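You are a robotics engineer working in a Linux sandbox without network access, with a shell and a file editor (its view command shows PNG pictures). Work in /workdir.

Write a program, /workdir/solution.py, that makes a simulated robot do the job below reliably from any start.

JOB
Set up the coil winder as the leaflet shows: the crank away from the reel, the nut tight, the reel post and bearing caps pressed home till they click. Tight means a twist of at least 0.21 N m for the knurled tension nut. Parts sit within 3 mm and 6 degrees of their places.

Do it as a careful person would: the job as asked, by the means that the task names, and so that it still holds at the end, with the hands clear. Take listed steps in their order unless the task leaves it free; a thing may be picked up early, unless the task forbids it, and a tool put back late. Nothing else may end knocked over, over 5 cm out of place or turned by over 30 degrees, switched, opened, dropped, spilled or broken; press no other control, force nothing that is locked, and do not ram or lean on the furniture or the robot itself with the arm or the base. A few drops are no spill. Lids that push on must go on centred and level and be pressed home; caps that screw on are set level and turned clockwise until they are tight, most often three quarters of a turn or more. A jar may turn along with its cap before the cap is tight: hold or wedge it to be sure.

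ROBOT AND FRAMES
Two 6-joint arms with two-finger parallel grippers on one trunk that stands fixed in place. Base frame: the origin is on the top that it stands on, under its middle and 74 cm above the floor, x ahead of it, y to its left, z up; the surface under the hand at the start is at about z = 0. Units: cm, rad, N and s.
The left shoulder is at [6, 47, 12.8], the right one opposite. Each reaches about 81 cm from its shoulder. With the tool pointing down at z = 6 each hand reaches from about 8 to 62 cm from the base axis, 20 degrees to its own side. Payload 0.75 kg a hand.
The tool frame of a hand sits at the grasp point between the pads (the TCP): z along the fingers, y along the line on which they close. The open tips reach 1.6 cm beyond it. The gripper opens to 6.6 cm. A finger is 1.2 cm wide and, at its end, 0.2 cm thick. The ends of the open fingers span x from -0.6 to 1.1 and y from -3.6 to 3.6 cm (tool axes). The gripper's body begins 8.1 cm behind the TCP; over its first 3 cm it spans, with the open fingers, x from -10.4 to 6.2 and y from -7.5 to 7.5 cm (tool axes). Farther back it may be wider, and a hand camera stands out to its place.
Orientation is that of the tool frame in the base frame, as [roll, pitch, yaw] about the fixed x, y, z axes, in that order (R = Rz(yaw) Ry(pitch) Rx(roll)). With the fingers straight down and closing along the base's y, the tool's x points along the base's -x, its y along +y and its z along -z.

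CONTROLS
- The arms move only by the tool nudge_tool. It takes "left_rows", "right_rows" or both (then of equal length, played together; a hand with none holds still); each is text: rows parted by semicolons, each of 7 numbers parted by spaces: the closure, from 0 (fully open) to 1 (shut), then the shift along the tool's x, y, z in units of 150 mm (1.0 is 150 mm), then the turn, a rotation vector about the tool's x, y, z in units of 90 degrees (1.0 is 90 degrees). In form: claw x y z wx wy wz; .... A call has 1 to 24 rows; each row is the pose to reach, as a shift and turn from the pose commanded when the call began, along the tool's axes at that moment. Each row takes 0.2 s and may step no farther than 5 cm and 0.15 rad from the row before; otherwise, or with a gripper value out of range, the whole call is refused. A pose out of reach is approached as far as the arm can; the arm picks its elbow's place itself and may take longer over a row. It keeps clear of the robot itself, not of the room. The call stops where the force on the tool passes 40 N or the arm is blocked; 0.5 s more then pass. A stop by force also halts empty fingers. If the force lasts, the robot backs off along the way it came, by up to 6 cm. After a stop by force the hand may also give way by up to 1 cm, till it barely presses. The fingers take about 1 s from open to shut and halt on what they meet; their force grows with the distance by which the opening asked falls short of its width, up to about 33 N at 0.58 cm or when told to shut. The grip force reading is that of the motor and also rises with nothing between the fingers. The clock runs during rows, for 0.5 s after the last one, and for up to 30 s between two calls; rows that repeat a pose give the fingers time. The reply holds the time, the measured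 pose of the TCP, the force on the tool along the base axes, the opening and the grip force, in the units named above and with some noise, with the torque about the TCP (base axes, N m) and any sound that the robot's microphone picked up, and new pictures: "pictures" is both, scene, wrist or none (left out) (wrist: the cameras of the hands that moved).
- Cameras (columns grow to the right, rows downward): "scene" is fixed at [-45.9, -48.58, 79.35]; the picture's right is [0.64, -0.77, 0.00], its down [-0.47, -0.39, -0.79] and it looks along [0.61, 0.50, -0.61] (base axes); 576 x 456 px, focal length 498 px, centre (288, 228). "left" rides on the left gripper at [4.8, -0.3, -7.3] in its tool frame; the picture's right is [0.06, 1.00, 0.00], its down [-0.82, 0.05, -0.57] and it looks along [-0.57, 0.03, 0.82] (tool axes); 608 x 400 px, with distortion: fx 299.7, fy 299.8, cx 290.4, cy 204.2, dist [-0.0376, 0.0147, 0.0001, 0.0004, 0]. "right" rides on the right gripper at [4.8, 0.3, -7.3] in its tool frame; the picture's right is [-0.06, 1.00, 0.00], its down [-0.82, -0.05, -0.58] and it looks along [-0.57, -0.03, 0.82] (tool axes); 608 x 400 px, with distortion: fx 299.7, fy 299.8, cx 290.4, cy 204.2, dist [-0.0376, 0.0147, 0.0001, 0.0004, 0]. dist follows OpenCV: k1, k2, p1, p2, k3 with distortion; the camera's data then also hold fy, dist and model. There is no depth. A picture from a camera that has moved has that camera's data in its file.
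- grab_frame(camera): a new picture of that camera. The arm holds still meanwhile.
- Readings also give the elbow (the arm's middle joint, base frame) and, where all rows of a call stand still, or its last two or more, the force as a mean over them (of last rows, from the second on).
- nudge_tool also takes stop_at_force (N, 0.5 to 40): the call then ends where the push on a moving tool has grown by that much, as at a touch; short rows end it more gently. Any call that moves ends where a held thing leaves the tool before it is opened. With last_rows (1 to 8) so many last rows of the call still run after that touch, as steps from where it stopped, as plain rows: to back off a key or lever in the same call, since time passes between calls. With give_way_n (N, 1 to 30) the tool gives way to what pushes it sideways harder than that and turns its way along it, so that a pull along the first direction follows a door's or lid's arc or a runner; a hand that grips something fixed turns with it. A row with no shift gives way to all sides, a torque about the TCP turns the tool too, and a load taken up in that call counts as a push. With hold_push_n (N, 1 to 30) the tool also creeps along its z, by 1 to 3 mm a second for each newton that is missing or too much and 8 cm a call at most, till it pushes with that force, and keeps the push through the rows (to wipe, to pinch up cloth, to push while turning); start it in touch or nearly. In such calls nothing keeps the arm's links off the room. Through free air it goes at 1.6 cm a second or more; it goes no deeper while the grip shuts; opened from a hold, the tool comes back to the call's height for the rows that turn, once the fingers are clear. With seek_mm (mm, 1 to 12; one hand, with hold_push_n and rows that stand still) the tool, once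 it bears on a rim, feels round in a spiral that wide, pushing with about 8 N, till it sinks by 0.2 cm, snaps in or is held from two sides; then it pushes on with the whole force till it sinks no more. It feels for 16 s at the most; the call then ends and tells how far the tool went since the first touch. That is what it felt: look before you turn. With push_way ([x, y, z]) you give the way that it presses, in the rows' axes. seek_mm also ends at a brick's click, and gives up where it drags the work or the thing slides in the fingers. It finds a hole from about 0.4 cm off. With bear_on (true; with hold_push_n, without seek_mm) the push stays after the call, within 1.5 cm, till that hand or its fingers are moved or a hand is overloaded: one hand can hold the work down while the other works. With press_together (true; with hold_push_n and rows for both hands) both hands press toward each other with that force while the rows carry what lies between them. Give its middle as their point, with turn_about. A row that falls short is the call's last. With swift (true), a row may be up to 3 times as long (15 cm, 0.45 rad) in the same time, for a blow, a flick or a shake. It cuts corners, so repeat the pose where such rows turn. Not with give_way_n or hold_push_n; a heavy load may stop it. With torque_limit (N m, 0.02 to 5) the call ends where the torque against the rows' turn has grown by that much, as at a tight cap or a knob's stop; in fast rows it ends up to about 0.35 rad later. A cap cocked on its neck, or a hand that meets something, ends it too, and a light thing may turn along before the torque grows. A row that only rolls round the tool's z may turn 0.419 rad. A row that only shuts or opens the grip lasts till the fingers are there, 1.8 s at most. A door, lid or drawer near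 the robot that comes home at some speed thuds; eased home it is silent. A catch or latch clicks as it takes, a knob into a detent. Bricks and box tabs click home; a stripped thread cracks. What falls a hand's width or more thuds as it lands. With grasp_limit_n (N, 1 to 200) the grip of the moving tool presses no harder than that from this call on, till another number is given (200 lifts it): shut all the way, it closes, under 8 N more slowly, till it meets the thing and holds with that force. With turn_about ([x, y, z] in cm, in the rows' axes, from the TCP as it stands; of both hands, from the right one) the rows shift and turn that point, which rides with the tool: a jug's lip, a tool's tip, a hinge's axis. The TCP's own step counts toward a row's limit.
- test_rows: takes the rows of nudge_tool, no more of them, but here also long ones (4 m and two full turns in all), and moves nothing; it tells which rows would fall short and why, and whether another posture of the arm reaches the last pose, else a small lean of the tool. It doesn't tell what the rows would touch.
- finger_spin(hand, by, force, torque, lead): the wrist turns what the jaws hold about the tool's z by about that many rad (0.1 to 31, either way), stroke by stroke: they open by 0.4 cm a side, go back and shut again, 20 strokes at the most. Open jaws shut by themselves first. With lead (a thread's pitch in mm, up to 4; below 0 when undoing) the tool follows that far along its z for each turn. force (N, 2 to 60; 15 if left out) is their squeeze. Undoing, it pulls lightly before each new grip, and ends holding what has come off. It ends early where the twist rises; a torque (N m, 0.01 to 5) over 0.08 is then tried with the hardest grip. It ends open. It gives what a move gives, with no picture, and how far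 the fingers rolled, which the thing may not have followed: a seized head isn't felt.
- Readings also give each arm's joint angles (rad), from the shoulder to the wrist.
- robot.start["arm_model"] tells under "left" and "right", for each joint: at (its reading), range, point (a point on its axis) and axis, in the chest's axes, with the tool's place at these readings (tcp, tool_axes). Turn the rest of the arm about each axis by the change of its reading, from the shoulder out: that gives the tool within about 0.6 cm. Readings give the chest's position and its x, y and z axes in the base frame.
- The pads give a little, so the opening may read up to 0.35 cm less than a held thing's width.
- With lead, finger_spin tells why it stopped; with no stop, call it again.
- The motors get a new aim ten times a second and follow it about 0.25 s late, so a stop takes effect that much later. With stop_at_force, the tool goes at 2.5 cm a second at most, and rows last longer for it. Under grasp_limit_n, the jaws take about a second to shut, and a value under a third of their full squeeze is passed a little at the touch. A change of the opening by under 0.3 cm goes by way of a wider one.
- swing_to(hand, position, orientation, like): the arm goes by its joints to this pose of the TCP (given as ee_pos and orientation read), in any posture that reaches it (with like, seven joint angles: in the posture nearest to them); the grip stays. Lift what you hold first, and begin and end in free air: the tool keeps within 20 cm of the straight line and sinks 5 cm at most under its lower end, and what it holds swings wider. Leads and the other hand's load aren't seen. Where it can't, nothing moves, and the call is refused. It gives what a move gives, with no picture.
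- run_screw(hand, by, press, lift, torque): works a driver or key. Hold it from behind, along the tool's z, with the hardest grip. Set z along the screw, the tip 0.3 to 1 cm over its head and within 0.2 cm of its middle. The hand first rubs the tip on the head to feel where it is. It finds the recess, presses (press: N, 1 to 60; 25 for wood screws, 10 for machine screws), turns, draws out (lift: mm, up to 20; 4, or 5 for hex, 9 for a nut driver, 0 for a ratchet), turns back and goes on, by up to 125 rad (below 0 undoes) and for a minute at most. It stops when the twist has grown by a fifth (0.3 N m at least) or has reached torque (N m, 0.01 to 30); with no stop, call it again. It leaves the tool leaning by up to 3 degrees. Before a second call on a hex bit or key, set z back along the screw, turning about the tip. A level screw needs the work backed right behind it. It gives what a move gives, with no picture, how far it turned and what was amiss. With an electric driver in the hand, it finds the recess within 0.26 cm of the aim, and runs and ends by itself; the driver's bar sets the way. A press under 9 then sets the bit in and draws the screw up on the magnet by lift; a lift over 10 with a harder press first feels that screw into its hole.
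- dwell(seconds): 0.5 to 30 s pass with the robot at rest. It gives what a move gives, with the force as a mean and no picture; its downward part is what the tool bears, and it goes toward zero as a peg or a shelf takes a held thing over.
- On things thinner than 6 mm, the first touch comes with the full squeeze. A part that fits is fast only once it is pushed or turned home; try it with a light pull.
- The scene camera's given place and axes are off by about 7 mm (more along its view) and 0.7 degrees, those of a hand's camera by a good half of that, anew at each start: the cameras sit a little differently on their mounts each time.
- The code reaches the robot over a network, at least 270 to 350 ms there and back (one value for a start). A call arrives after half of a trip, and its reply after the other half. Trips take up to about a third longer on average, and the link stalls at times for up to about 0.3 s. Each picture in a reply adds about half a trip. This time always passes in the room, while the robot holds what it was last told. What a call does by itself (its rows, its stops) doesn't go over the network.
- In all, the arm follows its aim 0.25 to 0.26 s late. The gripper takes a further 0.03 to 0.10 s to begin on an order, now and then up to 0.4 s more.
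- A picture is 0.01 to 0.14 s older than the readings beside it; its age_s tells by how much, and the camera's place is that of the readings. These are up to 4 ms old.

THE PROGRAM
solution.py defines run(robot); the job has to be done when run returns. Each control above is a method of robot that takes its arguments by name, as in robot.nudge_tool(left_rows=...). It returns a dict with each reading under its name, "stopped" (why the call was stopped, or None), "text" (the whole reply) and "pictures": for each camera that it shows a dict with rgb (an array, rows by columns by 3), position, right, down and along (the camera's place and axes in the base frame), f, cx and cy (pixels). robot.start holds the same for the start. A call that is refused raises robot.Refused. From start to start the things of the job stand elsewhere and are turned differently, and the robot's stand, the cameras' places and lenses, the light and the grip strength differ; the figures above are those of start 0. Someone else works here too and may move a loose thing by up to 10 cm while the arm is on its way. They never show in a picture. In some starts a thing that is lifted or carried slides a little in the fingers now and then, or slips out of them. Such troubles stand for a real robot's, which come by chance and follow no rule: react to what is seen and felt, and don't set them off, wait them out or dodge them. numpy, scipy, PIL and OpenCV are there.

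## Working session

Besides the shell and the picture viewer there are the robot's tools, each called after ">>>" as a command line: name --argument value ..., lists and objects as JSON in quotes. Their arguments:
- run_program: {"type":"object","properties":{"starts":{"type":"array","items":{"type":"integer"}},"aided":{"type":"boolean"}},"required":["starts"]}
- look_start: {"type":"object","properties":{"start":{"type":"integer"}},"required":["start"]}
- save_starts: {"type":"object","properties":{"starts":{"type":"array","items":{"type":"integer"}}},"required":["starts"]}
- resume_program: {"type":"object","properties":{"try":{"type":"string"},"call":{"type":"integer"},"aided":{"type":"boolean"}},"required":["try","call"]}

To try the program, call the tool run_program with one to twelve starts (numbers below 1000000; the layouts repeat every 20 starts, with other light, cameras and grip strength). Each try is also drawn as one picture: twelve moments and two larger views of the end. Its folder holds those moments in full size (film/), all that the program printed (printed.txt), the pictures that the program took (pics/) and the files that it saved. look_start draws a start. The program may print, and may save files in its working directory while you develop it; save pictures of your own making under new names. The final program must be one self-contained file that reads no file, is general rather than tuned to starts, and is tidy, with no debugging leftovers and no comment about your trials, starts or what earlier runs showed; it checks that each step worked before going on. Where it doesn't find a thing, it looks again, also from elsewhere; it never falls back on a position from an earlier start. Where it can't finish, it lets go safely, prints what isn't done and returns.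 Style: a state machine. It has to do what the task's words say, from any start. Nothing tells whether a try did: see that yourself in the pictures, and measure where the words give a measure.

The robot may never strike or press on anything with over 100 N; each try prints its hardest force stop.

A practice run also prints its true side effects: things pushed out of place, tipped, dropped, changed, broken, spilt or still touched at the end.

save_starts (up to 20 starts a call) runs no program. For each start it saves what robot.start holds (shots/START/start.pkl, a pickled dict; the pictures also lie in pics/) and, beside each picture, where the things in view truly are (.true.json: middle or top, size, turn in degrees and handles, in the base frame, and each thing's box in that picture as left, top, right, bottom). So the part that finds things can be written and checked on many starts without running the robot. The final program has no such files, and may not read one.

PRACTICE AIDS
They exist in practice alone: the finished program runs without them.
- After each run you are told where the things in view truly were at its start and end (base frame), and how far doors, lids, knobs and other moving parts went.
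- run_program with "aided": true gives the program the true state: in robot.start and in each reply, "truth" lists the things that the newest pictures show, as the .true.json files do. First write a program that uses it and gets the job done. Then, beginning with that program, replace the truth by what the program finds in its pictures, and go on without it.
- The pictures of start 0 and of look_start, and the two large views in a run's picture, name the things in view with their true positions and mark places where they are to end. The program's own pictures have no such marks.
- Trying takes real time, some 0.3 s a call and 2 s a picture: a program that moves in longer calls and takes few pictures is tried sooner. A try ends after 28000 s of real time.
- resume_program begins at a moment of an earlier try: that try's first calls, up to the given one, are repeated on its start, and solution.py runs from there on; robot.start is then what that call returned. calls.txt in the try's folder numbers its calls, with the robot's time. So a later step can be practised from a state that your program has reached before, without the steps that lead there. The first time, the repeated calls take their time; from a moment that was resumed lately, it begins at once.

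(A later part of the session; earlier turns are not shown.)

```bash
cd /workdir && cat src/k_job.py
```

```text
# -------------------------------------------------------------------------------- the state machine

# Shifts by which a part is offered to its seat again when it has come down on the rim.
TAPS = [radius * rot(2.4 * k * Z) @ X for k, radius in enumerate((0, 0.12, 0, 0.15, 0.15, 0.2, 0.2))]
NUT_TWIST, NUT_TIGHT = 0.35, 0.28
STROKE = np.linspace(2.7, -2.2, 7)
MOST_TRIES = 20


class Job:
    """Each state is a method that does its work, checks it, and returns the next state."""

    def __init__(self, robot):
        self.crew = Crew(robot)
        self.arms, self.bench = self.crew.arms, self.crew.bench
        self.steps, self.hints = list(LEAFLET), []
        self.move = self.seat = self.foot_seen = None
        self.tries = self.taps = self.surveys = self.nut_turns = 0

    @property
    def step(self):
        return self.steps[0]

    def count_try(self):
        self.tries += 1
        return self.tries <= MOST_TRIES

    def calibrate(self):
        """Finds the plate, calibrates both arms on it, and maps the bench."""
        if not self.count_try():
            return self.finish
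        survey, sightings, plate = [], [], None
        for arm in self.arms:
            arm.swing(arm.joints_for(arm.parking))
        for arm in self.arms:
            wide = self.crew.survey(arm, 0.3 * math.sin(2 * (self.tries - 1)))
            plate = plate or search_plate(wide)
            if plate is None:
                self.arms.reverse()
                raise Setback("the base plate was not found")
            views = self.crew.plate_views(arm, plate.p)
            if not find_mount(arm, views + wide):
                raise Setback(f"the {arm.name} camera does not show its fingers")
            survey += wide + views
            for view in views:
                view.update()
            seen = max((self.crew.plate_sightings(views, plate @ level_pose(0, 0, 0, yaw)) for yaw in (0, math.pi)), key=len)
            note("sightings", arm.name, len(seen), len(views), plate.p)  #dev
            if len(seen) < 5:
                raise Setback(f"the {arm.name} camera saw too little of the base plate")
            sightings += seen
            found = arm.model.tool(seen[0].q) @ arm.model.mount @ seen[0].pose
            plate = level_pose(*found.p[:2], PLATE_TOP, found.yaw)
        self.bench.pose = plate
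        calibrate(self.arms, sightings)
        for view in survey:
            view.update()
        self.crew.learn_wood(survey)
        self.crew.look_for_parts(survey, BENCH_AREA)
        self.bench.clutter = Clutter(self.bench, survey)
        note("plate", self.bench.pose.p, self.bench.pose.yaw / DEG, np.array([(s.arm.model.tool(s.q) @ s.arm.model.mount @ s.pose).minus(self.bench.pose) for s in sightings]).std(0) * MM)  #dev
        for p in self.bench.parts: note(" found", p.kind.name, p.likeness, p.middle, p.pose.tilt / DEG, truth(p))  #dev
        self.tries = 0
        return self.choose

    def choose(self):
        """Plans the next move toward the leaflet's next step."""
        if not self.steps or not self.count_try():
            return self.finish
        if any(part.kind is NUT and part.fitted for part in self.bench.parts) and self.step.kind is NUT:
            return self.reach_nut
        for part in self.bench.loose():
            if part.likeness < PLAIN and not part.examined and part in self.bench.parts:
                self.crew.examine(part)
        parts = [part for part in self.bench.loose() if part.kind is self.step.kind]
        if not parts or (self.hints and self.bench.missing()):
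            return self.search
        self.hints = []
        if self.step.kind is POST and self.foot_seen is not parts[0]:
            if not self.crew.find_foot(parts[0]):
                return self.lose(parts[0])
            self.foot_seen = parts[0]
        self.move = cheapest(plan(self.bench, self.arms, part, self.step) for part in parts)
        if not self.move:
            print(f"No way was found to take the {self.step.kind.name}; looking again.")
            self.bench.phantoms.append(parts[0])
            return self.lose(parts[0])
        self.move.part.pose = self.move.source
        self.move.arm.tried.append(self.move.source @ self.move.hold)
        m = self.move; note("== plan", m.part.kind.name, m.arm.name, m.cost, m.width, m.opening, "lean", 180 - (m.source @ m.hold).tilt / DEG, 180 - (m.target @ m.hold).tilt / DEG, m.to_seat, m.target.p)  #dev
        return self.look

    def lose(self, part):
        """Takes a part off the record, to be searched for round the place where it last was."""
        note("lose", part.kind.name, part.middle)  #dev
        self.bench.parts.remove(part)
        self.hints = [(part.middle, 30, 20), (part.middle, 20, 11)]
        return self.choose

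    def search(self):
        """Looks for missing parts, first round where they last were and then all over the bench."""
        likely = [(self.step.kind, self.bench.pose @ self.step.seat)]
        if self.hints:
            point, distance, reach = self.hints.pop()
            views = self.crew.views_round(self.bench.floor(point) + Z, distance, 25 * DEG, 4)
            self.crew.look_for_parts(views, around(point, reach), likely)
        else:
            self.surveys += 1
            turn = 0.4 * math.sin(2 * self.surveys)
            views = [view for arm in self.arms for view in self.crew.survey(arm, turn)]
            self.crew.look_for_parts(views, BENCH_AREA, likely)
        for p in self.bench.loose(): note(" has", p.kind.name, p.likeness, p.middle, p.pose.tilt / DEG, truth(p))  #dev
        return self.choose

    def look(self):
        """Locates the part from just above its grip; it or its neighbours may have been moved."""
        move, part = self.move, self.move.part
        view = self.crew.view_before(move.arm, part, part.pose @ move.hold, move.opening)
        score, fit = best_fit(self.bench, part, [view], 0.5, (10, 5, 2, 2), floor_sigma(part), 0.2)
        note("look", score, fit.count, fit.pose.minus(part.pose) * MM, truth(Part(part.kind, fit.pose))); show("look " + part.kind.name, view, (part.kind.solid, fit.pose))  #dev
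        if score < DOUBTFUL:
            return self.lose(part)
        before, neighbours = part.corners, self.bench.loose()
        part.pose = fit.pose
        self.crew.forget_gone([view])
        self.hints = [(other.middle, 24, 14) for other in neighbours if other not in self.bench.parts]
        if norm(part.corners - before).max() > 0.6:
            self.foot_seen = None
            return self.choose
        return self.choose if self.hints else self.pick

    def pick(self):
        """Puts the fingers round the part, sees that it is still between them, grips it and lifts it."""
        move, part, arm = self.move, self.move.part, self.move.arm
        tool = part.pose @ move.hold
        arm.learn()
        arm.line(tool + (LIFT - 0.5) * Z, opening=move.opening, rest=2)
        for height in (2.2, 1.0, 0.5, 0.2, 0):
            arm.learn()
            arm.line(tool + height * Z, picture=not height)
            if norm(arm.tool.p - tool.p - height * Z) > 0.45 + 0.1 * height:
                self.lose(part)
                raise Setback(f"the fingers did not get round the {part.kind.name}")
        view = arm.look()
        score, fit = best_fit(self.bench, part, [view], 0, (8, 3, 2), floor_sigma(part) * [0.1, 0.1, 1, 1, 1, 0.1])
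        note("between", score, fit.count, fit.pose.minus(part.pose) * MM, truth(part)); show("between " + part.kind.name, view, (part.kind.solid, fit.pose))  #dev
        if score < ABSENT:
            arm.rise(LIFT)
            return self.lose(part)
        arm.grip(move.width + 0.4)
        arm.grip(0)
        note("closed", arm.opening, arm.reply[arm.name + "_grasp_force"], arm.tool.minus(tool) * MM)  #dev
        if not arm.grips(move.width):
            self.lose(part)
            raise Setback(f"the fingers did not close on the {part.kind.name}")
        planned = move.hold.inv()
        arm.load, arm.held = part, planned.moved((arm.tool.inv() @ part.pose).minus(planned) * [1, 0, 1, 0, 1, 0])
        at_seat = norm((part.pose.p - (self.bench.pose @ self.step.seat).p)[:2]) < 1
        arm.rise(self.step.depth + 2 if at_seat else LIFT)
        return self.carry

    def carry(self):
        """Brings the part over its place, and sees how it sits in the fingers and where the plate is."""
        move, part, arm = self.move, self.move.part, self.move.arm
        height = self.step.depth + 1.8 if move.to_seat else LIFT - 0.5
        view = self.crew.view_from(arm, move.target @ arm.held.inv() + height * Z)
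        if not arm.grips(move.width):
            raise Setback(f"the {part.kind.name} is not in the grip as it was")
        part.pose = view.tool @ arm.held
        note("expected", truth(part), "lean", 180 - view.tool.tilt / DEG, view.tool.R[:, 2], arm.opening)  #dev
        expected, part.pose = part.pose, in_hand(part, view)
        arm.held = view.tool.inv() @ part.pose
        if norm(part.pose.p - expected.p) > 0.5 and self.count_try():
            return self.carry
        arm.learn()
        if not move.to_seat:
            return self.set_down
        plate = fit_shape(PLATE, self.bench.pose, [view], [0.1, 0.1, 0.002, 1e-4, 1e-4, 1e-3], (6, 3, 2),
                          self.bench.hider(None))
        self.seat = plate.pose @ self.bench.pose.inv() @ move.target if plate.support > 0.7 else move.target
        note("plate", plate.support, plate.count, self.seat.minus(move.target) * MM)  #dev
        return self.insert

    def set_down(self):
        move, arm = self.move, self.move.arm
        tool = move.target @ arm.held.inv()
        arm.settle(tool, (1.2, 0.7))
        height = arm.sink(tool, 2)
        note("set down", height)  #dev
        self.release()
        self.foot_seen = None
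        return self.choose

    def release(self):
        move, arm = self.move, self.move.arm
        arm.press(0)
        arm.grip(min(move.width + 0.8, FULL_OPENING))
        arm.load, move.part.pose = None, move.target
        arm.rise(max(LIFT, self.step.depth + 2 if move.to_seat else 0) - 0.2)

    def insert(self):
        """Offers the part to its seat and lets it slide down."""
        arm, depth = self.move.arm, self.step.depth
        arm.clicks = 0
        tool = self.seat @ arm.held.inv() + TAPS[self.taps % len(TAPS)]
        arm.tried.append(tool)
        arm.settle(tool + (depth + 0.25) * Z)
        note("settled", arm.tool.minus(tool + (depth + 0.25) * Z) * MM)  #dev
        height = arm.sink(tool, 3, depth - 0.5)
        for force in (3, 5, 7, 9):
            note("sunk", height, arm.tool.minus(tool) * MM, arm.reply[arm.name + "_force"], arm.clicks)  #dev
            if height < 0.25 or arm.clicks > 0 or (force > 5 and height > depth - 0.08):
                break
            arm.wiggle(force, 0.08 + 0.012 * force)
            tool = tool.moved(arm.tool.minus(tool) * [1, 1, 0, 0, 0, 1])
            height = arm.sink(tool, force, depth - 0.5)
        if height < min(0.9, depth - 0.45) or arm.clicks > 0:
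            return self.press
        self.taps += 1
        arm.press(0)
        arm.rise(max(depth + 1.5 - height, 1))
        if self.taps % 2 == 0:
            self.give_up_seat()
            raise Setback(f"the {self.step.kind.name} did not go into its seat")
        return self.carry

    def give_up_seat(self):
        """Sends the part in the hand to a free spot, from where it can be taken afresh."""
        move = replace(self.move, to_seat=False)
        self.move = next(set_downs(self.bench, [move], move.part), replace(move, target=move.source))

    def press(self):
        """Presses the part home, till it clicks if it is one that does."""
        arm = self.move.arm
        arm.press(7)
        for force in (11, 15, 19, 24) if self.step.clicks else ():
            note("pressed", (arm.tool @ arm.held).minus(self.seat) * MM, arm.reply[arm.name + "_force"], arm.clicks)  #dev
            if arm.clicks > 0:
                break
            arm.wiggle(force, 0.08)
        note("pressed", (arm.tool @ arm.held).minus(self.seat) * MM, arm.reply[arm.name + "_force"], arm.clicks)  #dev
        self.release()
        return self.check

    def check(self):
        """Looks whether the part sits in its seat."""
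        move, part, arm = self.move, self.move.part, self.move.arm
        views = [self.crew.view_before(arm, part, move.target @ move.hold, arm.opening_asked)]
        for more in (True, False):
            score, fit = best_fit(self.bench, part, views, 0, (10, 5, 2, 2), [0.03, 0.03, 0.5, 0.02, 0.02, 0.02])
            miss = norm(fit.pose(part.kind.solid.middle) - part.middle)
            note("check", score, fit.count, fit.pose.minus(part.pose) * MM, truth(part)); show("check " + part.kind.name, views[-1], (part.kind.solid, fit.pose))  #dev
            if score > DOUBTFUL and miss < 0.28:
                break
            if not more:
                return self.lose(part)
            views += self.crew.views_round(part.middle, 13 + part.kind.solid.radius, 45 * DEG, 2)
        if self.step.clicks and arm.clicks < 1:
            raise Setback(f"the {part.kind.name} did not click home")
        part.fitted = True
        return self.reach_nut if part.kind is NUT else self.advance

    def nut_grips(self, turns):
        """The joint angles with which the hand grips the nut, at turns about the post."""
        nut, arm = self.move.part, self.move.arm
        way = nut.pose.p - arm.model.shoulder
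        axes = rot((math.atan2(way[1], way[0]) + np.array(turns))[..., None] * Z) @ TOOL_DOWN
        return arm.joints_for(Pose(nut.pose.p + NUT.pinches[0][0] * Z - axes @ PAD, axes))

    def reach_nut(self):
        arm = self.move.arm
        above = arm.model.tool(self.nut_grips(STROKE[0])) + 3 * Z
        self.crew.park(but=arm)
        self.crew.travel(arm, arm.joints_for(above), opening=self.move.width + 1.4)
        return self.run_nut

    def run_nut(self):
        """One stroke in a light grip; where the nut begins to resist, it is tightened in the hardest grip."""
        nut, arm, tight = self.move.part, self.move.arm, False
        arm.settle(arm.model.tool(self.nut_grips(STROKE[0])), (0.4, 0))
        arm.grip(0, grasp_limit_n=12)
        for first, last in zip(STROKE, STROKE[1:]):
            if not arm.grips(self.move.width) or norm((arm.tool(PAD) - nut.pose.p)[:2]) > 0.45:
                raise Setback("the fingers are not round the nut")
            arm.follow(self.nut_grips(np.linspace(first, last, 7)[1:]))
            self.nut_turns += (first - last) / (2 * math.pi)
            nut.pose = self.move.target + min(self.nut_turns * NUT_PITCH, NUT_TRAVEL) * -Z
            note("stroke", self.nut_turns, arm.opening, (arm.q - arm.goal)[5] * 1000, arm.twist_felt, (arm.tool(PAD) - nut.pose.p) * 10, arm.reply[arm.name + "_force"])  #dev
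            overdue = last == STROKE[-1] and self.nut_turns * NUT_PITCH > NUT_TRAVEL
            if arm.twist_felt > 0.14 or overdue:
                arm.grip(0, grasp_limit_n=200)
                tight = arm.twist(NUT_TWIST) > NUT_TIGHT
                arm.look(); note("twisted", tight, truth(nut))  #dev
                break
        if tight:
            arm.press(12)
        arm.press(0)
        arm.grip(self.move.width + 1.4, grasp_limit_n=200)
        if tight:
            arm.rise(3.5)
            return self.advance
        if self.nut_turns * NUT_PITCH > 2 * NUT_TRAVEL:
            raise Setback("the nut does not get tight")
        arm.follow(self.nut_grips(np.linspace(last, STROKE[0], 16)), swift=True, rest=1)
        return self.run_nut

    def advance(self):
        self.steps.pop(0)
        self.tries = self.taps = 0
        for arm in self.arms:
            arm.tried = []
        return self.choose

    def recover(self):
        """Gets the hands into free air after a setback, and finds out whether the part is still held."""
        if not self.count_try():
            return self.finish
        for arm in self.arms:
            if arm.load and arm.opening < 0.7:
                arm.load.pose = arm.tool @ arm.held
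                self.lose(arm.load)
                arm.load = None
            if not arm.load and self.move and arm is self.move.arm:
                arm.grip(min(max(arm.opening + 0.5, self.move.opening), FULL_OPENING), grasp_limit_n=200)
            if not arm.aim_known:
                arm.rise(LIFT)
                self.crew.travel(arm, arm.joints_for(arm.parking))
                arm.swing(arm.goal)
            elif arm.tool.p[2] < 15:
                arm.rise(LIFT)
        if not self.bench.clutter:
            return self.calibrate
        return self.carry if self.move and self.move.arm.load else self.choose

    def finish(self):
        """Puts down what is still held and takes both hands clear."""
        for arm in self.arms:
            if arm.load:
                lowest = (arm.tool @ arm.held)(arm.load.kind.solid.corners)[:, 2].min()
                arm.load = None
                arm.sink(arm.tool + lowest * -Z, 2)
                arm.press(0)
                arm.grip(min(arm.opening + 1, FULL_OPENING))
                arm.rise(LIFT)
        self.crew.park()

    def report(self):
        if self.steps:
            print("Not done:", ", ".join(step.kind.name for step in self.steps))
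        else:
            print("The coil winder is set up.")


def run(robot):
    job = Job(robot)
    state = job.calibrate
    job, state = resume(robot, job, state)  #dev
    while state:
        checkpoint(job, state)  #dev
        try:
            state = state()
        except (Setback, robot.Refused) as setback:
            print(f"Setback in state {state.__name__}: {setback}")
            note("SETBACK", state.__name__, setback)  #dev
            state = None if state == job.finish else job.recover
    job.report()
```

```bash
cd /workdir && cat src/g_bench.py src/h_plan.py
```

```text
# ----------------------------------------------------------------------- keeping clear of things

PLATE_BODY = block(PLATE_HALF, -PLATE_TOP, 0)
# The empty rack and the mandrel's cradle, in the frame of the plate that they are screwed down with.
RACK = block((5.0, 7.3), -PLATE_TOP, -0.55, (7.55, 25.5))
CRADLE = [block((1.8, 6.4), -PLATE_TOP, -1.9, (6.0, -25.5))]
CRADLE += [block((1.8, 0.7), -PLATE_TOP, 0.9, (6.0, y)) for y in (-19.8, -31.2)]
IN_CRADLE = Pose([6.0, -25.5, 0.6], rot(90 * DEG * X))
# The robot's camera mast: its foot, and the pole that leans back from it.
MAST = [(turned((5.2, 0), (5.2, 11)), Pose()), (turned((3.6, 0), (3.6, 52)), Pose([0, 0, 8], rot(-18 * DEG * Y)))]
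ARM_FOOT = [turned((10.6, 0), (10.6, 2.2)), turned((7.0, 0), (7.0, 17))]
# The room round a shoulder that the robot itself keeps the hand out of.
GUARDED = turned((9.4, -13), (9.4, -5.4))


def hand_spheres(opening):
    """Spheres (x, y, z, radius) that cover the hand, with a margin, in the tool's frame."""
    spheres = []
    for back in (0, 0.4, 0.8, 1.3, 1.9, 2.6, 3.4, 4.3, 5.3, 6.6, 8.2):
        spread, radius = min(back, 6.6), 0.06 + 0.07 * back
        for x in np.linspace(-0.15 - 0.39 * spread, 0.92 + 0.28 * spread, 3):
            for y in (radius, 0.2 + 0.42 * spread):
                spheres += [(x, side * (opening / 2 + y), 1.6 - back, radius) for side in (-1, 1)]
    spheres += [(x, y, -9.5, 2.2) for x in (-2.3, 1.2) for y in np.linspace(-6.6, 6.6, 7)]
    spheres += [(x, y, -12.2, 3.2) for x in (-6, -10) for y in (-1, 1)]
    spheres += [(4.8, 0, -7.6, 2.4), (3, 0, -8.5, 1.5), (0, 0, -13, 4.5), (0, 0, -17, 4.8), (0, 0, -20, 4.8)]
    return np.array(spheres)


def part_spheres(solid):
    points = np.vstack([piece.corners[::3 if piece.is_round else 1] for piece in solid.pieces])
    return np.c_[np.vstack([points, (points + solid.middle) / 2]), np.full(2 * len(points), 0.1)]


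def placed(poses, spheres):
    """Centres of spheres as carried by each of the poses."""
    return spheres[:, :3] @ np.swapaxes(poses.R, -1, -2) + poses.p[..., None, :]


class Bench:
    """What is known to be on the bench."""

    def __init__(self, arms):
        self.pose, self.clutter, self.parts, self.phantoms = None, None, [], []
        self.others = MAST + [(piece, Pose(arm.model.shoulder * [1, 1, 0])) for arm in arms for piece in ARM_FOOT]

    def missing(self):
        return [kind for kind in KINDS if sum(part.kind is kind for part in self.parts) < kind.count]

    def loose(self):
        return [part for part in self.parts if not part.fitted]

    def obstacles(self, skip):
        fixed = [(piece, self.pose) for piece in [PLATE_BODY, RACK] + CRADLE] if self.pose else []
        return self.others + fixed + [(piece, part.pose) for part in self.parts if part not in skip
                                      for piece in part.kind.solid.pieces]

    def floor(self, points):
        """The points on the bench top, the plate or the rack that lie under these."""
        local, height = self.pose.inv()(points), 0
        for piece in (PLATE_BODY, RACK):
            over = (abs(local - piece.middle) < piece.half)[..., :2].all(-1)
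            height = np.where(over, 2 * piece.half[2], height)
        return points * [1, 1, 0] + height[..., None] * Z

    def gap(self, centres, radii, skip=(), enough=3.0):
        """For each set of spheres its least distance from anything but the bench top, up to `enough`."""
        least = np.where((centres[..., 2] < radii).any(-1), -1.0, enough)
        low, high = centres.min((0, 1)), centres.max((0, 1))
        for piece, pose in self.obstacles(skip):
            corners, margin = pose(piece.corners), enough + radii.max()
            if (corners.min(0) < high + margin).all() and (corners.max(0) > low - margin).all():
                near = (centres[..., 2] - radii).min(0) < corners[:, 2].max() + enough
                distances = piece.distance(pose.inv()(centres[:, near])) - radii[near]
                least = np.minimum(least, distances.min(-1, initial=enough))
        return least

    def clearance(self, arm, q, spheres, skip=()):
        """The gap round an arm and its hand at each row of joint angles; negative where a row is NaN."""
        result, good = np.full(len(q), -9.0), ~np.isnan(q).any(-1)
        if good.any():
            model = arm.model
            _, joints, axes = model.chain(q[good] + model.errors[:6])
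            elbow, wrist = joints[:, 2], joints[:, 4]
            heel = elbow - 5 * unit(np.cross(axes[:, 2], elbow - model.shoulder))
            links = np.stack([heel] + [elbow + (wrist - elbow) * share for share in np.arange(0, 1, 0.17)], 1)
            centres = np.concatenate([placed(model.tool(q[good]), spheres), links], 1)
            radii = np.r_[spheres[:, 3], 2.2, 5.5, 5, 4.5, 4, 4, 4]
            guard = GUARDED.distance(placed(model.chain(q[good])[0], spheres) - model.shoulder) - spheres[:, 3]
            result[good] = np.minimum(self.gap(centres, radii, skip), (0.4 * guard + 0.1 * guard * abs(guard)).min(-1))
            if self.clutter:
                result[good] = np.minimum(result[good], (self.clutter.distance(centres) - radii).min(-1))
        return result

    def hider(self, subject):
        """A test for which points of `subject` the other things hide from a view."""
        def hidden(points, view):
            eye, inward = view.pose.p, self.pose.inv()
            result = np.any([piece.hides(inward(points + 0.02 * Z), inward(eye))
                             for piece in (PLATE_BODY, RACK)], 0)
            rays = unit(points - eye)
            for part in self.parts:
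                close = norm(np.cross(rays, part.middle - eye)) < part.kind.solid.radius
                if part is not subject and close.any():
                    result[close] |= part.hides(points[close], eye)
            return result
        return hidden


def raised(arm, q, height, farthest):
    """Joint angles with the hand lifted to a height and drawn in, or pushed out, to suit it."""
    model = arm.model
    tool, points, _ = model.chain(q + model.errors[:6])
    wrist = points[4] - model.shoulder
    rise = wrist[2] + max(0, height - tool.p[2])
    out = np.clip(norm(wrist[:2]), 29, min(farthest, math.sqrt(max((WRIST_REACH - 2) ** 2 - rise ** 2, 900))))
    bend = math.acos(min(1, math.hypot(out, rise) / ARM_LENGTH))
    shoulder, elbow = np.array([math.atan2(out, rise) - bend - 0.2, 2 * bend + 0.2]) - model.errors[1:3]
    pitch = np.clip(q[[1, 2, 4]].sum() - shoulder - elbow, 0.4, model.limits[4, 1] - 0.1)
    return np.array([q[0], shoulder, elbow, q[3], pitch, q[5]])


def route(bench, arm, start, goal, spheres, skip=()):
    """Rows of joint angles that take the hand from `start` to `goal` clear of everything; none if there is no way."""
    ends, best = np.array([start, goal]), (-1.0, [])
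    room = bench.clearance(arm, ends, spheres, skip)
    above = arm.model.joints_for(arm.model.tool(ends) + 6 * Z)
    above = np.where(np.isnan(above), ends, above)
    detours = [[]] + [[first, raised(arm, first, *over), raised(arm, last, *over), last] for first, last in (ends, above)
                      for over in ((13, 60), (18, 60), (24, 60), (24, 40), (30, 32))]
    for detour in detours:
        legs = [(a, b) for a, b in itertools.pairwise([start, *detour, goal]) if b is goal or (a != b).any()]
        fine = np.vstack([arm.rows_between(a, b, 1.5) for a, b in legs])
        along = np.cumsum(norm(np.diff(fine, axis=0, prepend=[start]) * [40, 40, 30, 20, 20, 4]))
        wanted = np.minimum(1.5, np.minimum(room[0] + 0.15 * along, room[1] + 0.15 * (along[-1] - along)) - 0.2)
        spare = (bench.clearance(arm, fine, spheres, skip) - wanted).min()
        if spare > best[0]:
            best = spare, [row for a, b in legs for row in arm.rows_between(a, b)]
        if spare >= 0:
            break
    return best[1]


# ---------------------------------------------------------------------------------- planning a move

LEANS = np.add.outer([0, 90, 180, 270], [0, 10, -10, 20, -20, 35, -35, 45]).ravel() * DEG
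EASY_MOVE, EXTRA_MOVE = 3.0, 2.5
LIFT = 4.0
SIGHT = rot(-25 * DEG * Y) @ Z


@dataclass
class Move:
    """Takes a part from `source` to `target`, with the tool at `hold` in the part's frame."""
    part: Part
    arm: Arm
    source: Pose
    hold: Pose
    width: float
    opening: float
    cost: float
    target: Pose = None
    to_seat: bool = False


def cheapest(moves):
    return min(filter(None, moves), key=lambda move: move.cost, default=None)


def workable(tools, slant=5.5 * DEG):
    """Which tool poses point down enough and close along a level line."""
    return (tools.R[..., 2, 2] < -math.cos(57 * DEG)) & (abs(tools.R[..., 2, 1]) < slant)


def hand_costs(bench, arm, tools, opening, lift, skip=()):
    """How awkward each tool pose is, counting the way up from it; infinite where it is impossible."""
    spheres = hand_spheres(opening)
    low, high = arm.model.joints_for(tools), arm.model.joints_for(tools + lift * Z)
    low[np.isnan(high)] = high[np.isnan(low)] = np.nan
    gap = np.minimum(bench.clearance(arm, low, spheres, skip), bench.clearance(arm, high, spheres, skip))
    stretch = norm(tools.p + lift * Z - HAND_LENGTH * tools.R[..., 2] - arm.model.shoulder)
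    roll = np.maximum(abs(low[:, 5]), abs(high[:, 5]))
    bend = np.minimum(low[:, 4], high[:, 4])
    cost = 4 * np.exp(-gap / 0.3) - 0.2 * gap + 0.2 * np.maximum(stretch - 55, 0)
    cost += 0.05 * roll + 2 * np.maximum(0.6 - bend, 0) + np.maximum(abs(low[:, 3]) - 1, 0)
    for tried in arm.tried:
        cost += (norm(tools.p - tried.p) < 1.5) & (norm(rotvec(tools.R @ tried.R.T)) < 15 * DEG)
    possible = (gap > 0) & (stretch < WRIST_REACH - 0.9) & (roll < 2.85) & (bend > 0.3) & (abs(low[:, 3]) < 1.7)
    return np.where(possible, cost, np.inf)


def lean_costs(tools):
    return 1.5 * np.arccos(np.clip(-tools.R[..., 2, 2], -1, 1)) + 8 * abs(tools.R[..., 2, 1])


def holds(kind, pose):
    """Ways to pinch a part: the poses that it may be taken to have, the tool's pose for each, and the width."""
    poses = pose @ kind.turnings
    if kind.reversible and abs(pose.R[2, 2]) < 0.99:
        poses = Pose.stack([*poses, *(poses @ Pose(kind.solid.height * Z, rot(math.pi * X)))])
    floor = pose(kind.solid.corners)[:, 2].min()
    for (height, direction, width), lean in itertools.product(kind.pinches, LEANS):
        axes = rot((direction - math.pi / 2) * Z) @ rot(lean * Y) @ TOOL_DOWN
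        hold, spheres = Pose(height * Z - axes @ PAD, axes), hand_spheres(width)
        sources, body = poses[workable(poses @ hold, 25 * DEG if kind.turns == 2 else 5.5 * DEG)], spheres[:, 3] > 1
        if len(sources.p) and (kind.solid.distance(hold(spheres[body, :3])) > spheres[body, 3] + 0.5).all():
            tools = sources @ hold
            lowest = placed(tools, spheres[:12])[..., 2].min(-1, keepdims=True)
            yield sources, tools + np.maximum(floor + 0.13 - lowest, 0) * Z, width


def pickups(bench, arms, part, pose, skip=()):
    """The best way to take a part from a pose for each arm, pinch and lean, cheapest first."""
    moves = []
    for (sources, tools, width), arm in itertools.product(holds(part.kind, pose), arms):
        openings = np.minimum(width + np.array([1.6, 0.7]), FULL_OPENING)
        costs = lean_costs(tools) + [hand_costs(bench, arm, tools, opening, LIFT, [part, *skip]) + penalty
                                     for opening, penalty in zip(openings, (0, 0.7))]
        tight, k = np.unravel_index(costs.argmin(), costs.shape)
        if costs.min() < np.inf:
            moves.append(Move(part, arm, sources[k], sources[k].inv() @ tools[k], width, openings[tight], costs.min()))
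    return sorted(moves, key=lambda move: move.cost)


def deliver(bench, moves, places, lift):
    """The cheapest of the pickups completed by one of the places, or None."""
    best = None
    for move in moves:
        if best and move.cost - 0.6 > best.cost:
            break
        targets = Pose.stack(places)[:, None] @ move.part.kind.turnings
        targets = targets[workable(targets @ move.hold)]
        tools = targets @ move.hold
        costs = move.cost + lean_costs(tools) + hand_costs(
            bench, move.arm, tools, min(move.width + 0.9, FULL_OPENING), lift, [move.part])
        if costs.min(initial=np.inf) < (best.cost if best else np.inf):
            best = replace(move, cost=costs.min(), target=targets[costs.argmin()])
    return best


def free_spots(bench, part, up):
    """Level places between the arms, well apart and best first, with room for a part to rest."""
    radius = norm(part.kind.resting(up, (0, 0, 0))(part.kind.solid.corners)[:, :2]).max()
    spots = bench.floor(floor_grid(((8, -30), (41, 31)), 1.5).reshape(-1, 3))
    rims = bench.floor(spots[:, None] + circle(radius + 1.5, count=12))
    holes = bench.pose([(*hole, 0) for hole in (POST_SOCKET, *PIN_HOLES, *UPRIGHT_SOCKETS)])
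    room = np.minimum(bench.clutter.distance(spots), norm(spots[:, None] - holes).min(1) - 0.5)
    for piece, pose in bench.obstacles([part]):
        room = np.where(spots[:, 2] < pose(piece.corners)[:, 2].max() - 0.2,
                        np.minimum(room, piece.distance(pose.inv()(spots + 0.4 * Z))), room)
    good = (room > radius + 1.5) & (rims[..., 2] == spots[:, 2:]).all(1)
    order = np.argsort(0.25 * norm(spots[:, :2] - [19, 0]) - np.minimum(room - radius, 4))
    chosen = []
    for spot in spots[order[good[order]]]:
        if all(norm(spot - other) > 7 for other in chosen):
            chosen.append(spot)
    return chosen[:7]


def set_downs(bench, moves, part, ways=None):
    """Moves that put a part on a free spot, in so many of its ways to rest, upright first."""
    for up in part.kind.ups[:ways] if moves else ():
        for spot in free_spots(bench, part, up):
            for yaws in np.arange(0, 360, 20).reshape(1 if up is Z else 6, -1) * DEG:
                move = deliver(bench, moves, [part.kind.resting(up, spot, yaw) for yaw in yaws], LIFT)
                if move:
                    yield move


def plan(bench, arms, part, step):
    """The next move toward a step's seat: straight there, to a free spot first, or a neighbour out of the way."""
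    seat, lift = [bench.pose @ step.seat], step.depth + 2
    moves = pickups(bench, arms, part, part.pose)
    best = deliver(bench, moves, seat, lift)
    best = best and replace(best, to_seat=True)
    roundabout = []
    for count, first in enumerate(set_downs(bench, moves, part)):
        if best and best.cost < EASY_MOVE + 0.8 * count:
            break
        second = deliver(bench, pickups(bench, arms, part, first.target), seat, lift)
        roundabout.append(first)
        best = cheapest([best, second and replace(first, cost=first.cost + EXTRA_MOVE + second.cost)])
    for first in sorted(roundabout, key=lambda move: move.cost + 5 * move.target.tilt):
        if not best and next(set_downs(bench, pickups(bench, arms, part, first.target), part, 1), None):
            best = replace(first, cost=30)
    for other in sorted(bench.parts, key=lambda other: norm(other.middle - part.middle))[1:4]:
        if not best and not other.fitted and len(pickups(bench, arms, part, part.pose, [other])) > len(moves):
            best = cheapest(itertools.islice(set_downs(bench, pickups(bench, arms, other, other.pose), other), 4))
            best = best and replace(best, cost=50)
    return best


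def viewpoints(bench, arms, point, distance, slant, count):
    """An arm, and tool poses from which its camera sees a point from different sides."""
    sides = np.arange(0, 360, 15) * DEG
    axes = rot(sides[:, None] * Z) @ TOOL_DOWN @ rot((25 * DEG - slant) * Y)
    options = []
    for arm in arms:
        tools = Pose(point - axes @ (arm.model.mount.p + distance * SIGHT), axes)
        costs, chosen, total = hand_costs(bench, arm, tools, FULL_OPENING, 1), [], 0
        while len(chosen) < count and costs.min() < 1.5 + len(chosen):
            k = costs.argmin()
            if route(bench, arm, *arm.joints_for(Pose.stack([arm.parking, tools[k]])), hand_spheres(FULL_OPENING)):
                chosen.append(k)
                total += costs[k] - 10
                apart = abs(wrap(sides - sides[k]))
                costs = costs + np.where(apart < 0.6, np.inf, np.maximum(1.5 - apart, 0))
            costs[k] = np.inf
        chosen.sort(key=lambda k: arm.joints_for(tools[k])[5])
        options.append((total, arm, [tools[k] for k in chosen]))
    return min(options, key=lambda option: option[0])[1:]
```

```bash
cd /workdir && cat src/j_crew.py src/i_find.py
```

```text
# ------------------------------------------------------------------- going about and looking around

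# Places of the left hand for its survey, mirrored for the right: distance and azimuth from the
# shoulder, and the hand's turn from that azimuth (degrees).
SURVEY = [(28, -10, 60), (22, -30, 120), (34, -40, 90), (34, -50, 60), (40, -50, 35), (28, -30, 20),
          (34, -60, 10), (28, -60, -30), (34, -60, -60), (34, -60, -90), (28, -40, -120), (24, -10, -120)]
# Attitudes in which it calibrates on the plate: turn, pitch and roll (degrees), and the camera's height.
CALIBRATION = [(-130, 0, 0, 19), (-80, -15, 12, 24), (-40, 0, -15, 19), (0, -20, 0, 25),
               (-15, 0, 0, 18), (30, 0, 15, 20), (80, -15, -12, 24), (130, 0, 0, 19)]
PLAIN, DOUBTFUL, ABSENT = 0.68, 0.45, 0.25


def around(point, reach):
    return point[:2] - reach, point[:2] + reach


class Crew:
    """Both arms, taking turns at the bench."""

    def __init__(self, robot):
        self.arms = [Arm(robot, "right"), Arm(robot, "left")]
        self.bench = Bench(self.arms)

    def travel(self, arm, q, **options):
        spheres, skip = hand_spheres(max(arm.opening, options.get("opening", 0))), []
        if arm.load:
            load, skip = part_spheres(arm.load.kind.solid), [arm.load]
            spheres = np.vstack([spheres, np.c_[arm.held(load[:, :3]), load[:, 3]]])
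        for stops in ([arm.goal, q], [arm.goal, arm.joints_for(arm.parking), q]):
            legs = [route(self.bench, arm, *ends, spheres, skip) for ends in itertools.pairwise(stops)]
            if all(legs):
                arm.bias = np.zeros(6)
                return arm.follow(np.vstack(legs), **options)
        raise Setback(f"the {arm.name} arm has no clear way")

    def park(self, but=None):
        for arm in self.arms:
            if arm is not but and norm(arm.tool.p - arm.parking.p) > 4:
                self.travel(arm, arm.joints_for(arm.parking))

    def view_from(self, arm, pose, **options):
        self.park(but=arm)
        self.travel(arm, arm.joints_for(pose), rest=2, picture=True, **options)
        return arm.look()

    def survey(self, arm, turn=0.0):
        """Views of an arm's half of the bench."""
        views = []
        for distance, azimuth, yaw in np.array(SURVEY) * [1, arm.side * DEG, arm.side * DEG]:
            place = arm.model.shoulder * [1, 1, 0] + rot(azimuth * Z) @ [distance, 0, 24]
            views.append(self.view_from(arm, Pose(place, rot((azimuth + yaw + turn) * Z) @ TOOL_DOWN),
                                        opening=FULL_OPENING))
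        return views

    def plate_views(self, arm, middle):
        """Views of the plate with every joint of the wrist in many positions."""
        views = []
        for yaw, pitch, roll, height in np.array(CALIBRATION) * [arm.side * DEG, DEG, arm.side * DEG, 1]:
            for aside in range(6, 20):
                point = middle + arm.side * aside * Y
                way = point - arm.model.shoulder
                axes = rot((math.atan2(way[1], way[0]) + yaw) * Z) @ rot(-pitch * Y) @ rot(roll * X) @ TOOL_DOWN
                sight = axes @ [-0.3, 0, 0.95]
                pose = Pose(point + sight * height / sight[2] - axes @ arm.model.mount.p, axes)
                if not np.isnan(arm.model.joints_for(Pose.stack([pose, pose + 1.5 * unit(way * [1, 1, 0])]))).any():
                    views.append(self.view_from(arm, pose, opening=FULL_OPENING))
                    break
        return views

    def plate_sightings(self, views, near):
        guesses_by_view = [(view, search_plate([view], near)) for view in views]
        fits = [(view, fit_shape(PLATE, guess, [view], FREE, (20, 12, 6, 3, 2)))
                for view, guess in guesses_by_view if guess]
        return [sighting(view, self.bench, fit) for view, fit in fits if fit.support > 0.7]

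    def learn_wood(self, views):
        """Takes each camera's colour of the bench top as its reference."""
        points = self.bench.floor(floor_grid(((5, -50), (42, 50)), 1))
        points = points[points[..., 2] == 0]
        for arm in self.arms:
            seen = [sample(view.image, view.project(points))[view.shows(points)] for view in views if view.arm is arm]
            arm.wood = np.median(tones(np.vstack(seen)), 0)

    def views_round(self, point, distance, slant, count):
        arm, tools = viewpoints(self.bench, self.arms, point, distance, slant, count)
        return [self.view_from(arm, tool, opening=FULL_OPENING) for tool in tools]

    def view_before(self, arm, part, tool, opening):
        """A view of a part with the hand turned as in the pose `tool` and drawn back from it."""
        sights = arm.model.mount.p + np.array([12, 13.5, 15, 17, 19, 22])[:, None] * SIGHT
        tools = Pose.stack([Pose(part.middle - tool.R @ sight, tool.R) for sight in sights])
        q = arm.model.joints_for(tools) + 0 * arm.model.joints_for(tools + Z)
        clear = self.bench.clearance(arm, q, hand_spheres(FULL_OPENING)) > 0.8
        clear &= placed(tools, hand_spheres(FULL_OPENING)[:12])[..., 2].min(-1) > part.corners[:, 2].max() + 1
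        if clear.any():
            return self.view_from(arm, tools[clear.argmax()], opening=FULL_OPENING)
        return self.view_from(arm, tool + LIFT * Z, opening=opening)

    def forget_gone(self, views):
        """Takes the loose parts off the record that the views should show and do not."""
        for part in self.bench.loose():
            near = [view for view in views_of(self.bench, part, views, share=0.8) if norm(view.pose.p - part.middle) < 30]
            if near and best_fit(self.bench, part, near, 0.4)[0] < ABSENT:
                note("gone", part.kind.name, part.middle)  #dev
                self.bench.parts.remove(part)

    def look_for_parts(self, views, area, likely=()):
        self.forget_gone(views)
        if views and self.bench.missing():
            find_parts(self.bench, views, area, [(MANDREL, self.bench.pose @ IN_CRADLE), *likely])

    def examine(self, part):
        """Finds a part afresh from nearby; what cannot be found again was no part."""
        views = self.views_round(part.middle, 13 + part.kind.solid.radius, 30 * DEG, 3)
        if len(views) > 1:
            self.bench.parts.remove(part)
            known = list(self.bench.parts)
            self.look_for_parts(views, around(part.middle, 5 + part.kind.solid.radius))
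            for found in set(self.bench.parts) - set(known):
                found.examined = True
                note("examined", part.kind.name, part.likeness, found.kind.name, found.likeness, found.middle)  #dev
            if not any(overlap(part, other) for other in self.bench.parts):
                self.bench.phantoms.append(part)
            for view in views: show("examine", view, (part.kind.solid, part.pose))  #dev
        part.examined = True

    def find_foot(self, post):
        """Finds how the square foot under the post's flange is turned; tells whether that worked."""
        views = self.views_round(post.pose(0.8 * Z), 14, (56 if post.pose.tilt < 0.5 else 30) * DEG, 3)
        if not views:
            return False
        post.pose = best_fit(self.bench, post, views, 0.5)[1].pose
        hidden, inward = self.bench.hider(post), post.pose.inv()

        def not_foot(points, view):
            return hidden(points, view) | (inward(points)[:, 2] > 1.4)

        fits = [fit_shape(POST.solid, post.pose @ level_pose(0, 0, 0, yaw * DEG), views,
                          [0.03, 0.03, 0.03, 0.001, 0.001, 0.2], (4, 2, 2), not_foot, post.pose.R)
                for yaw in range(0, 90, 10)]
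        best = max(fits, key=lambda fit: fit.support)
        note("foot", [round(f.support, 2) for f in fits], [round(wrap(f.pose.yaw / DEG, 90), 1) for f in fits], best.count)  #dev
        for view in views: show("foot", view, (POST.solid, best.pose))  #dev
        post.pose = best.pose
        return best.support > DOUBTFUL


# -------------------------------------------------------------------------------- finding the parts

CELL = 1 / 3
LEVELS = 0.8 * np.arange(1, 10)
BENCH_AREA = ((-6, -62), (58, 62))
ON_FLOOR = np.array([1, 1, 0.004, 0.0005, 0.0005, 0.3])
IN_HAND = np.array([0.07, 0.07, 0.04, 0.007, 0.007, 0.007])


def floor_grid(area, cell=CELL):
    (x0, y0), (x1, y1) = area
    return np.stack(np.broadcast_arrays(np.arange(x0, x1, cell)[:, None], np.arange(y0, y1, cell), 0.0), -1)


def votes(views, colours, points, unseen=0.0):
    """For each colour the share of the views, near ones counting more, in which each point has it."""
    total, weight = np.float32(0.02 * unseen), np.float32(0.02)
    for view in views:
        local = view.local(points).astype(np.float32)
        pixels = view.lens.project(local).astype(np.float32)
        nearness = (sample(view.free, pixels) == 255) * (local[..., 2] > 2) * (900 / (local ** 2).sum(-1))
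        total = total + nearness / 255 * np.array([sample(view.colours[colour], pixels) for colour in colours])
        weight = weight + nearness
    return total / weight


def template(kind, up):
    """Level slices that are positive in a resting part and negative round it."""
    reach = math.ceil(kind.solid.radius + 1.5)
    grid = floor_grid(((-reach, -reach), (reach + CELL / 2, reach + CELL / 2))) + LEVELS[:, None, None, None] * Z
    inside = kind.solid.distance(kind.resting(up, (0, 0, 0)).inv()(grid)) < 0.05
    inside = inside[inside.any((1, 2))]
    around = np.array([abs(CELL * ndimage.distance_transform_edt(~level) - 1) < 0.5 for level in inside])
    return (inside / inside.sum() - 0.8 * around / around.sum()).astype(np.float32)


def guesses(kind, up, agreed, floor, vacant, most):
    """Poses in which a part may rest, from where the views agree on its colour."""
    slices = template(kind, up)
    middle = np.subtract(slices.shape[1:], 1) / 2
    yaws = np.arange(0, 1 if kind.turns > 2 and up is Z else 180, 12)
    for flip in (0,) if kind.reversible or abs(up[2]) == 1 else (0, 180):
        turns = [cv2.getRotationMatrix2D(middle, float(yaw + flip), 1) for yaw in yaws]
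        scores = np.array([sum(cv2.filter2D(level, -1, cv2.warpAffine(shape, turn, shape.shape))
                               for level, shape in zip(agreed, slices)) for turn in turns])
        best = scores.max(0) * vacant
        peaks = np.argwhere((best == ndimage.maximum_filter(best, 7)) & (best > 0.1))
        for i, j in sorted(peaks, key=lambda peak: -best[tuple(peak)])[:most]:
            yield kind.resting(up, floor[i, j], (yaws[scores[:, i, j].argmax()] + flip) * DEG)


def views_of(bench, part, views, most=6, share=0.5):
    """The nearest views that show a good share of a part."""
    points, hidden = part.pose(part.kind.solid.inner), bench.hider(part)
    near = sorted(views, key=lambda view: norm(view.pose.p - part.middle))
    shown = (view for view in near if view.shows(points).mean() > share and hidden(points, view).mean() < 1 - share)
    return list(itertools.islice(shown, most))


def spill(part, view):
    """The share of the band round a part's outline that has the part's colour too."""
    corners = cv2.convexHull(view.project(part.corners).astype(np.float32))[:, 0]
    sides = np.roll(corners, -1, 0) - corners
    band = corners + sides * np.array([0.2, 0.5, 0.8])[:, None, None] + 4 * unit(sides)[:, ::-1] * [1, -1]
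    return np.average(sample(view.colours[part.kind.colour], band).mean(0), weights=norm(sides) + 1e-6) / 255


def likeness(kind, fit, views):
    """From 0 to 1, how well both the edges and the colour of a fitted part agree with the views."""
    share = votes(views, [kind.colour], fit.pose(kind.solid.inner)).mean()
    if kind.colour not in ("brass", "blue", "orange"):
        return float(fit.support * ramp(share, 0.03, 0.3))
    return float(fit.support * ramp(share, 0.1, 0.65) * (1 - np.mean([spill(Part(kind, fit.pose), view) for view in views])))


def best_fit(bench, part, views, spread=0.0, reaches=(6, 3, 2), sigma=ON_FLOOR, toll=0.0):
    """Fits a resting part from starts up to `spread` cm off, at a toll for each cm; gives its likeness and the fit."""
    steps = [np.zeros(6)]
    if spread:
        steps += [np.r_[shift, 0, 0, 0] for shift in circle(spread, count=6)]
        if part.kind.turns == 2 or part.pose.tilt > 0.5:
            steps += [np.r_[0, 0, 0, 0, 0, spread * turn] for turn in (-0.8, -0.4, 0.4, 0.8)]
    fits = [fit_shape(part.kind.solid, Pose(part.middle).moved(step) @ Pose(-part.middle) @ part.pose,
                      views, sigma, reaches, bench.hider(part)) for step in steps]
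    return max(((likeness(part.kind, fit, views), fit) for fit in fits),
               key=lambda pair: pair[0] - toll * norm(pair[1].pose.p - part.pose.p))


def floor_sigma(part):
    """How a resting part may differ from its pose, as far as a view from above can tell."""
    return ON_FLOOR * [1, 1, 1, 1, 1, 0.001 if part.kind.turns > 2 and part.pose.tilt < 0.5 else 1]


def in_hand(part, view):
    """The pose of a part in the fingers; it is taken to have slid only where that fits clearly better."""
    options = []
    for slide, way in itertools.product(np.arange(-0.75, 1.6, 0.25), (view.tool.R[:, 2], -Z)):
        sigma = IN_HAND * [1, 1, 2 if slide else 1, 1, 1, 1]
        axes = turn_onto(view.tool.R[:, 2], way) @ view.tool.R
        fit = fit_shape(part.kind.solid, part.pose + slide * way, [view], sigma, (6, 3, 2, 2), axes=axes)
        options.append((fit.support - 0.12 * bool(slide), fit))
    note("held", np.array([a for a, _ in options]), (view.tool.inv() @ max(options, key=lambda o: o[0])[1].pose).minus(view.tool.inv() @ part.pose) * MM)  #dev
    show("held " + part.kind.name, view, (part.kind.solid, part.pose), (part.kind.solid, max(options, key=lambda o: o[0])[1].pose))  #dev
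    return max(options, key=lambda option: option[0])[1].pose


def covered(views, floor):
    """Where hardly a view shows the bare bench or plate."""
    return votes(views, ["wood", "green"], floor).sum(0) < 0.25


def overlap(part, other):
    inner = other.pose.inv()(part.pose(part.kind.solid.inner))
    return (other.kind.solid.distance(inner) < 0).mean() > 0.08


def find_parts(bench, views, area, likely):
    """Adds the missing parts that the views show within an area: first the plain ones, then the doubtful.

    `likely` lists kinds with poses off the floor that are tried as well.
    """
    floor, colours = bench.floor(floor_grid(area)), list({kind.colour for kind in bench.missing()})
    agreed = dict(zip(colours, np.stack([votes(views, colours, floor + height * Z) for height in LEVELS], 1)))
    bulk = CELL * ndimage.distance_transform_edt(covered(views, floor)) > 4
    beside_bulk = CELL * ndimage.distance_transform_edt(~bulk) > 4
    for most, spread, least in ((5, 0, 0.68), (12, 0.5, 0.52)):
        vacant = beside_bulk & (bench.gap((floor + 0.9 * Z).reshape(-1, 1, 3), np.zeros(1)) > 0).reshape(bulk.shape)
        tries = [Part(kind, pose) for kind in bench.missing() for up in kind.ups
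                 for pose in guesses(kind, up, agreed[kind.colour], floor, vacant, most)]
        found = []
        for part in tries + [Part(kind, pose, 0.15) for kind, pose in likely if kind in bench.missing()]:
            near = views_of(bench, part, views)
            if len(near) > 1:
                score, fit = best_fit(bench, part, near)
                if spread and score > 0.22:
                    score, fit = best_fit(bench, part, near, spread)
                doubts = sum(overlap(phantom, Part(part.kind, fit.pose)) for phantom in bench.phantoms)
                found.append(Part(part.kind, fit.pose, score + part.likeness - 0.07 * doubts))
        for part in sorted(found, key=lambda part: -part.likeness):
            if part.likeness > least and part.kind in bench.missing() and not any(
                    overlap(part, other) or overlap(other, part) for other in bench.parts):
                bench.parts.append(part)


def bare_wood(bench, view):
    """A copy of a view with the known things blanked out and only broad patches counted as wood."""
    view = copy.copy(view)
    view.colours = {"wood": cv2.morphologyEx(view.colours["wood"], cv2.MORPH_OPEN, np.ones((7, 7)))}
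    view.free = view.free.copy()
    for piece, pose in bench.obstacles(()):
        corners = view.local(pose(piece.corners))
        if corners[:, 2].min() > 1:
            outline = cv2.convexHull(view.lens.project(corners).round().astype(np.int32))
            cv2.fillPoly(view.free, [outline], 0)
            cv2.polylines(view.free, [outline], True, 0, 9)
    return view


class Clutter:
    """The room that the leaflet, the wall and other things may fill, carved out of the survey's views."""
    STEP, AREA = 0.5, ((19, -74), (66, 74))

    def __init__(self, bench, views):
        views = [bare_wood(bench, view) for view in views]
        floor, heights = floor_grid(self.AREA, self.STEP), np.arange(0, 32, self.STEP)
        filled = votes(views, ["wood"], floor, unseen=1)[0] < 0.25
        labels = ndimage.label(filled)[0]
        filled &= np.bincount(labels.ravel())[labels] > 30
        leaflet, top = self.leaflet_top(filled, floor, bench.pose.p[1]), np.zeros(filled.shape)
        for height in heights:
            filled[filled] = votes(views, ["wood"], floor[filled] + height * Z)[0] < 0.25
            top += self.STEP * filled
        empty = heights >= np.where(leaflet > 0, leaflet, top)[..., None]
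        self.field = (self.STEP * (ndimage.distance_transform_edt(empty) - 0.5)).astype(np.float32)

    @staticmethod
    def leaflet_top(filled, floor, middle):
        """The height of the leaflet, which leans back from a straight foot behind the plate; zero beside it."""
        front = floor[filled.argmax(0), np.arange(filled.shape[1]), :2].astype(np.float32)
        aside = abs(front[:, 1] - middle)
        along, point = cv2.fitLine(front[aside < 16], cv2.DIST_L1, 0, 0.01, 0.01).reshape(2, 2)
        back = np.sign(along[1]) * np.array([along[1], -along[0]])
        foot = front[(abs((front - point) @ back) < 0.8) & (aside < 28) & filled.any(0)] @ along
        if len(foot) < 50:
            return np.zeros(filled.shape)
        within = abs(floor[..., :2] @ along - (foot.min() + foot.max()) / 2) < np.ptp(foot) / 2 + 0.5
        return within * np.clip(0.8 + 1.85 * (floor[..., :2] - point) @ back, 0, 28)

    def distance(self, points):
        cells = (points - np.r_[self.AREA[0], 0]) / self.STEP
        return ndimage.map_coordinates(self.field, np.moveaxis(cells, -1, 0), order=1, mode="nearest")
```

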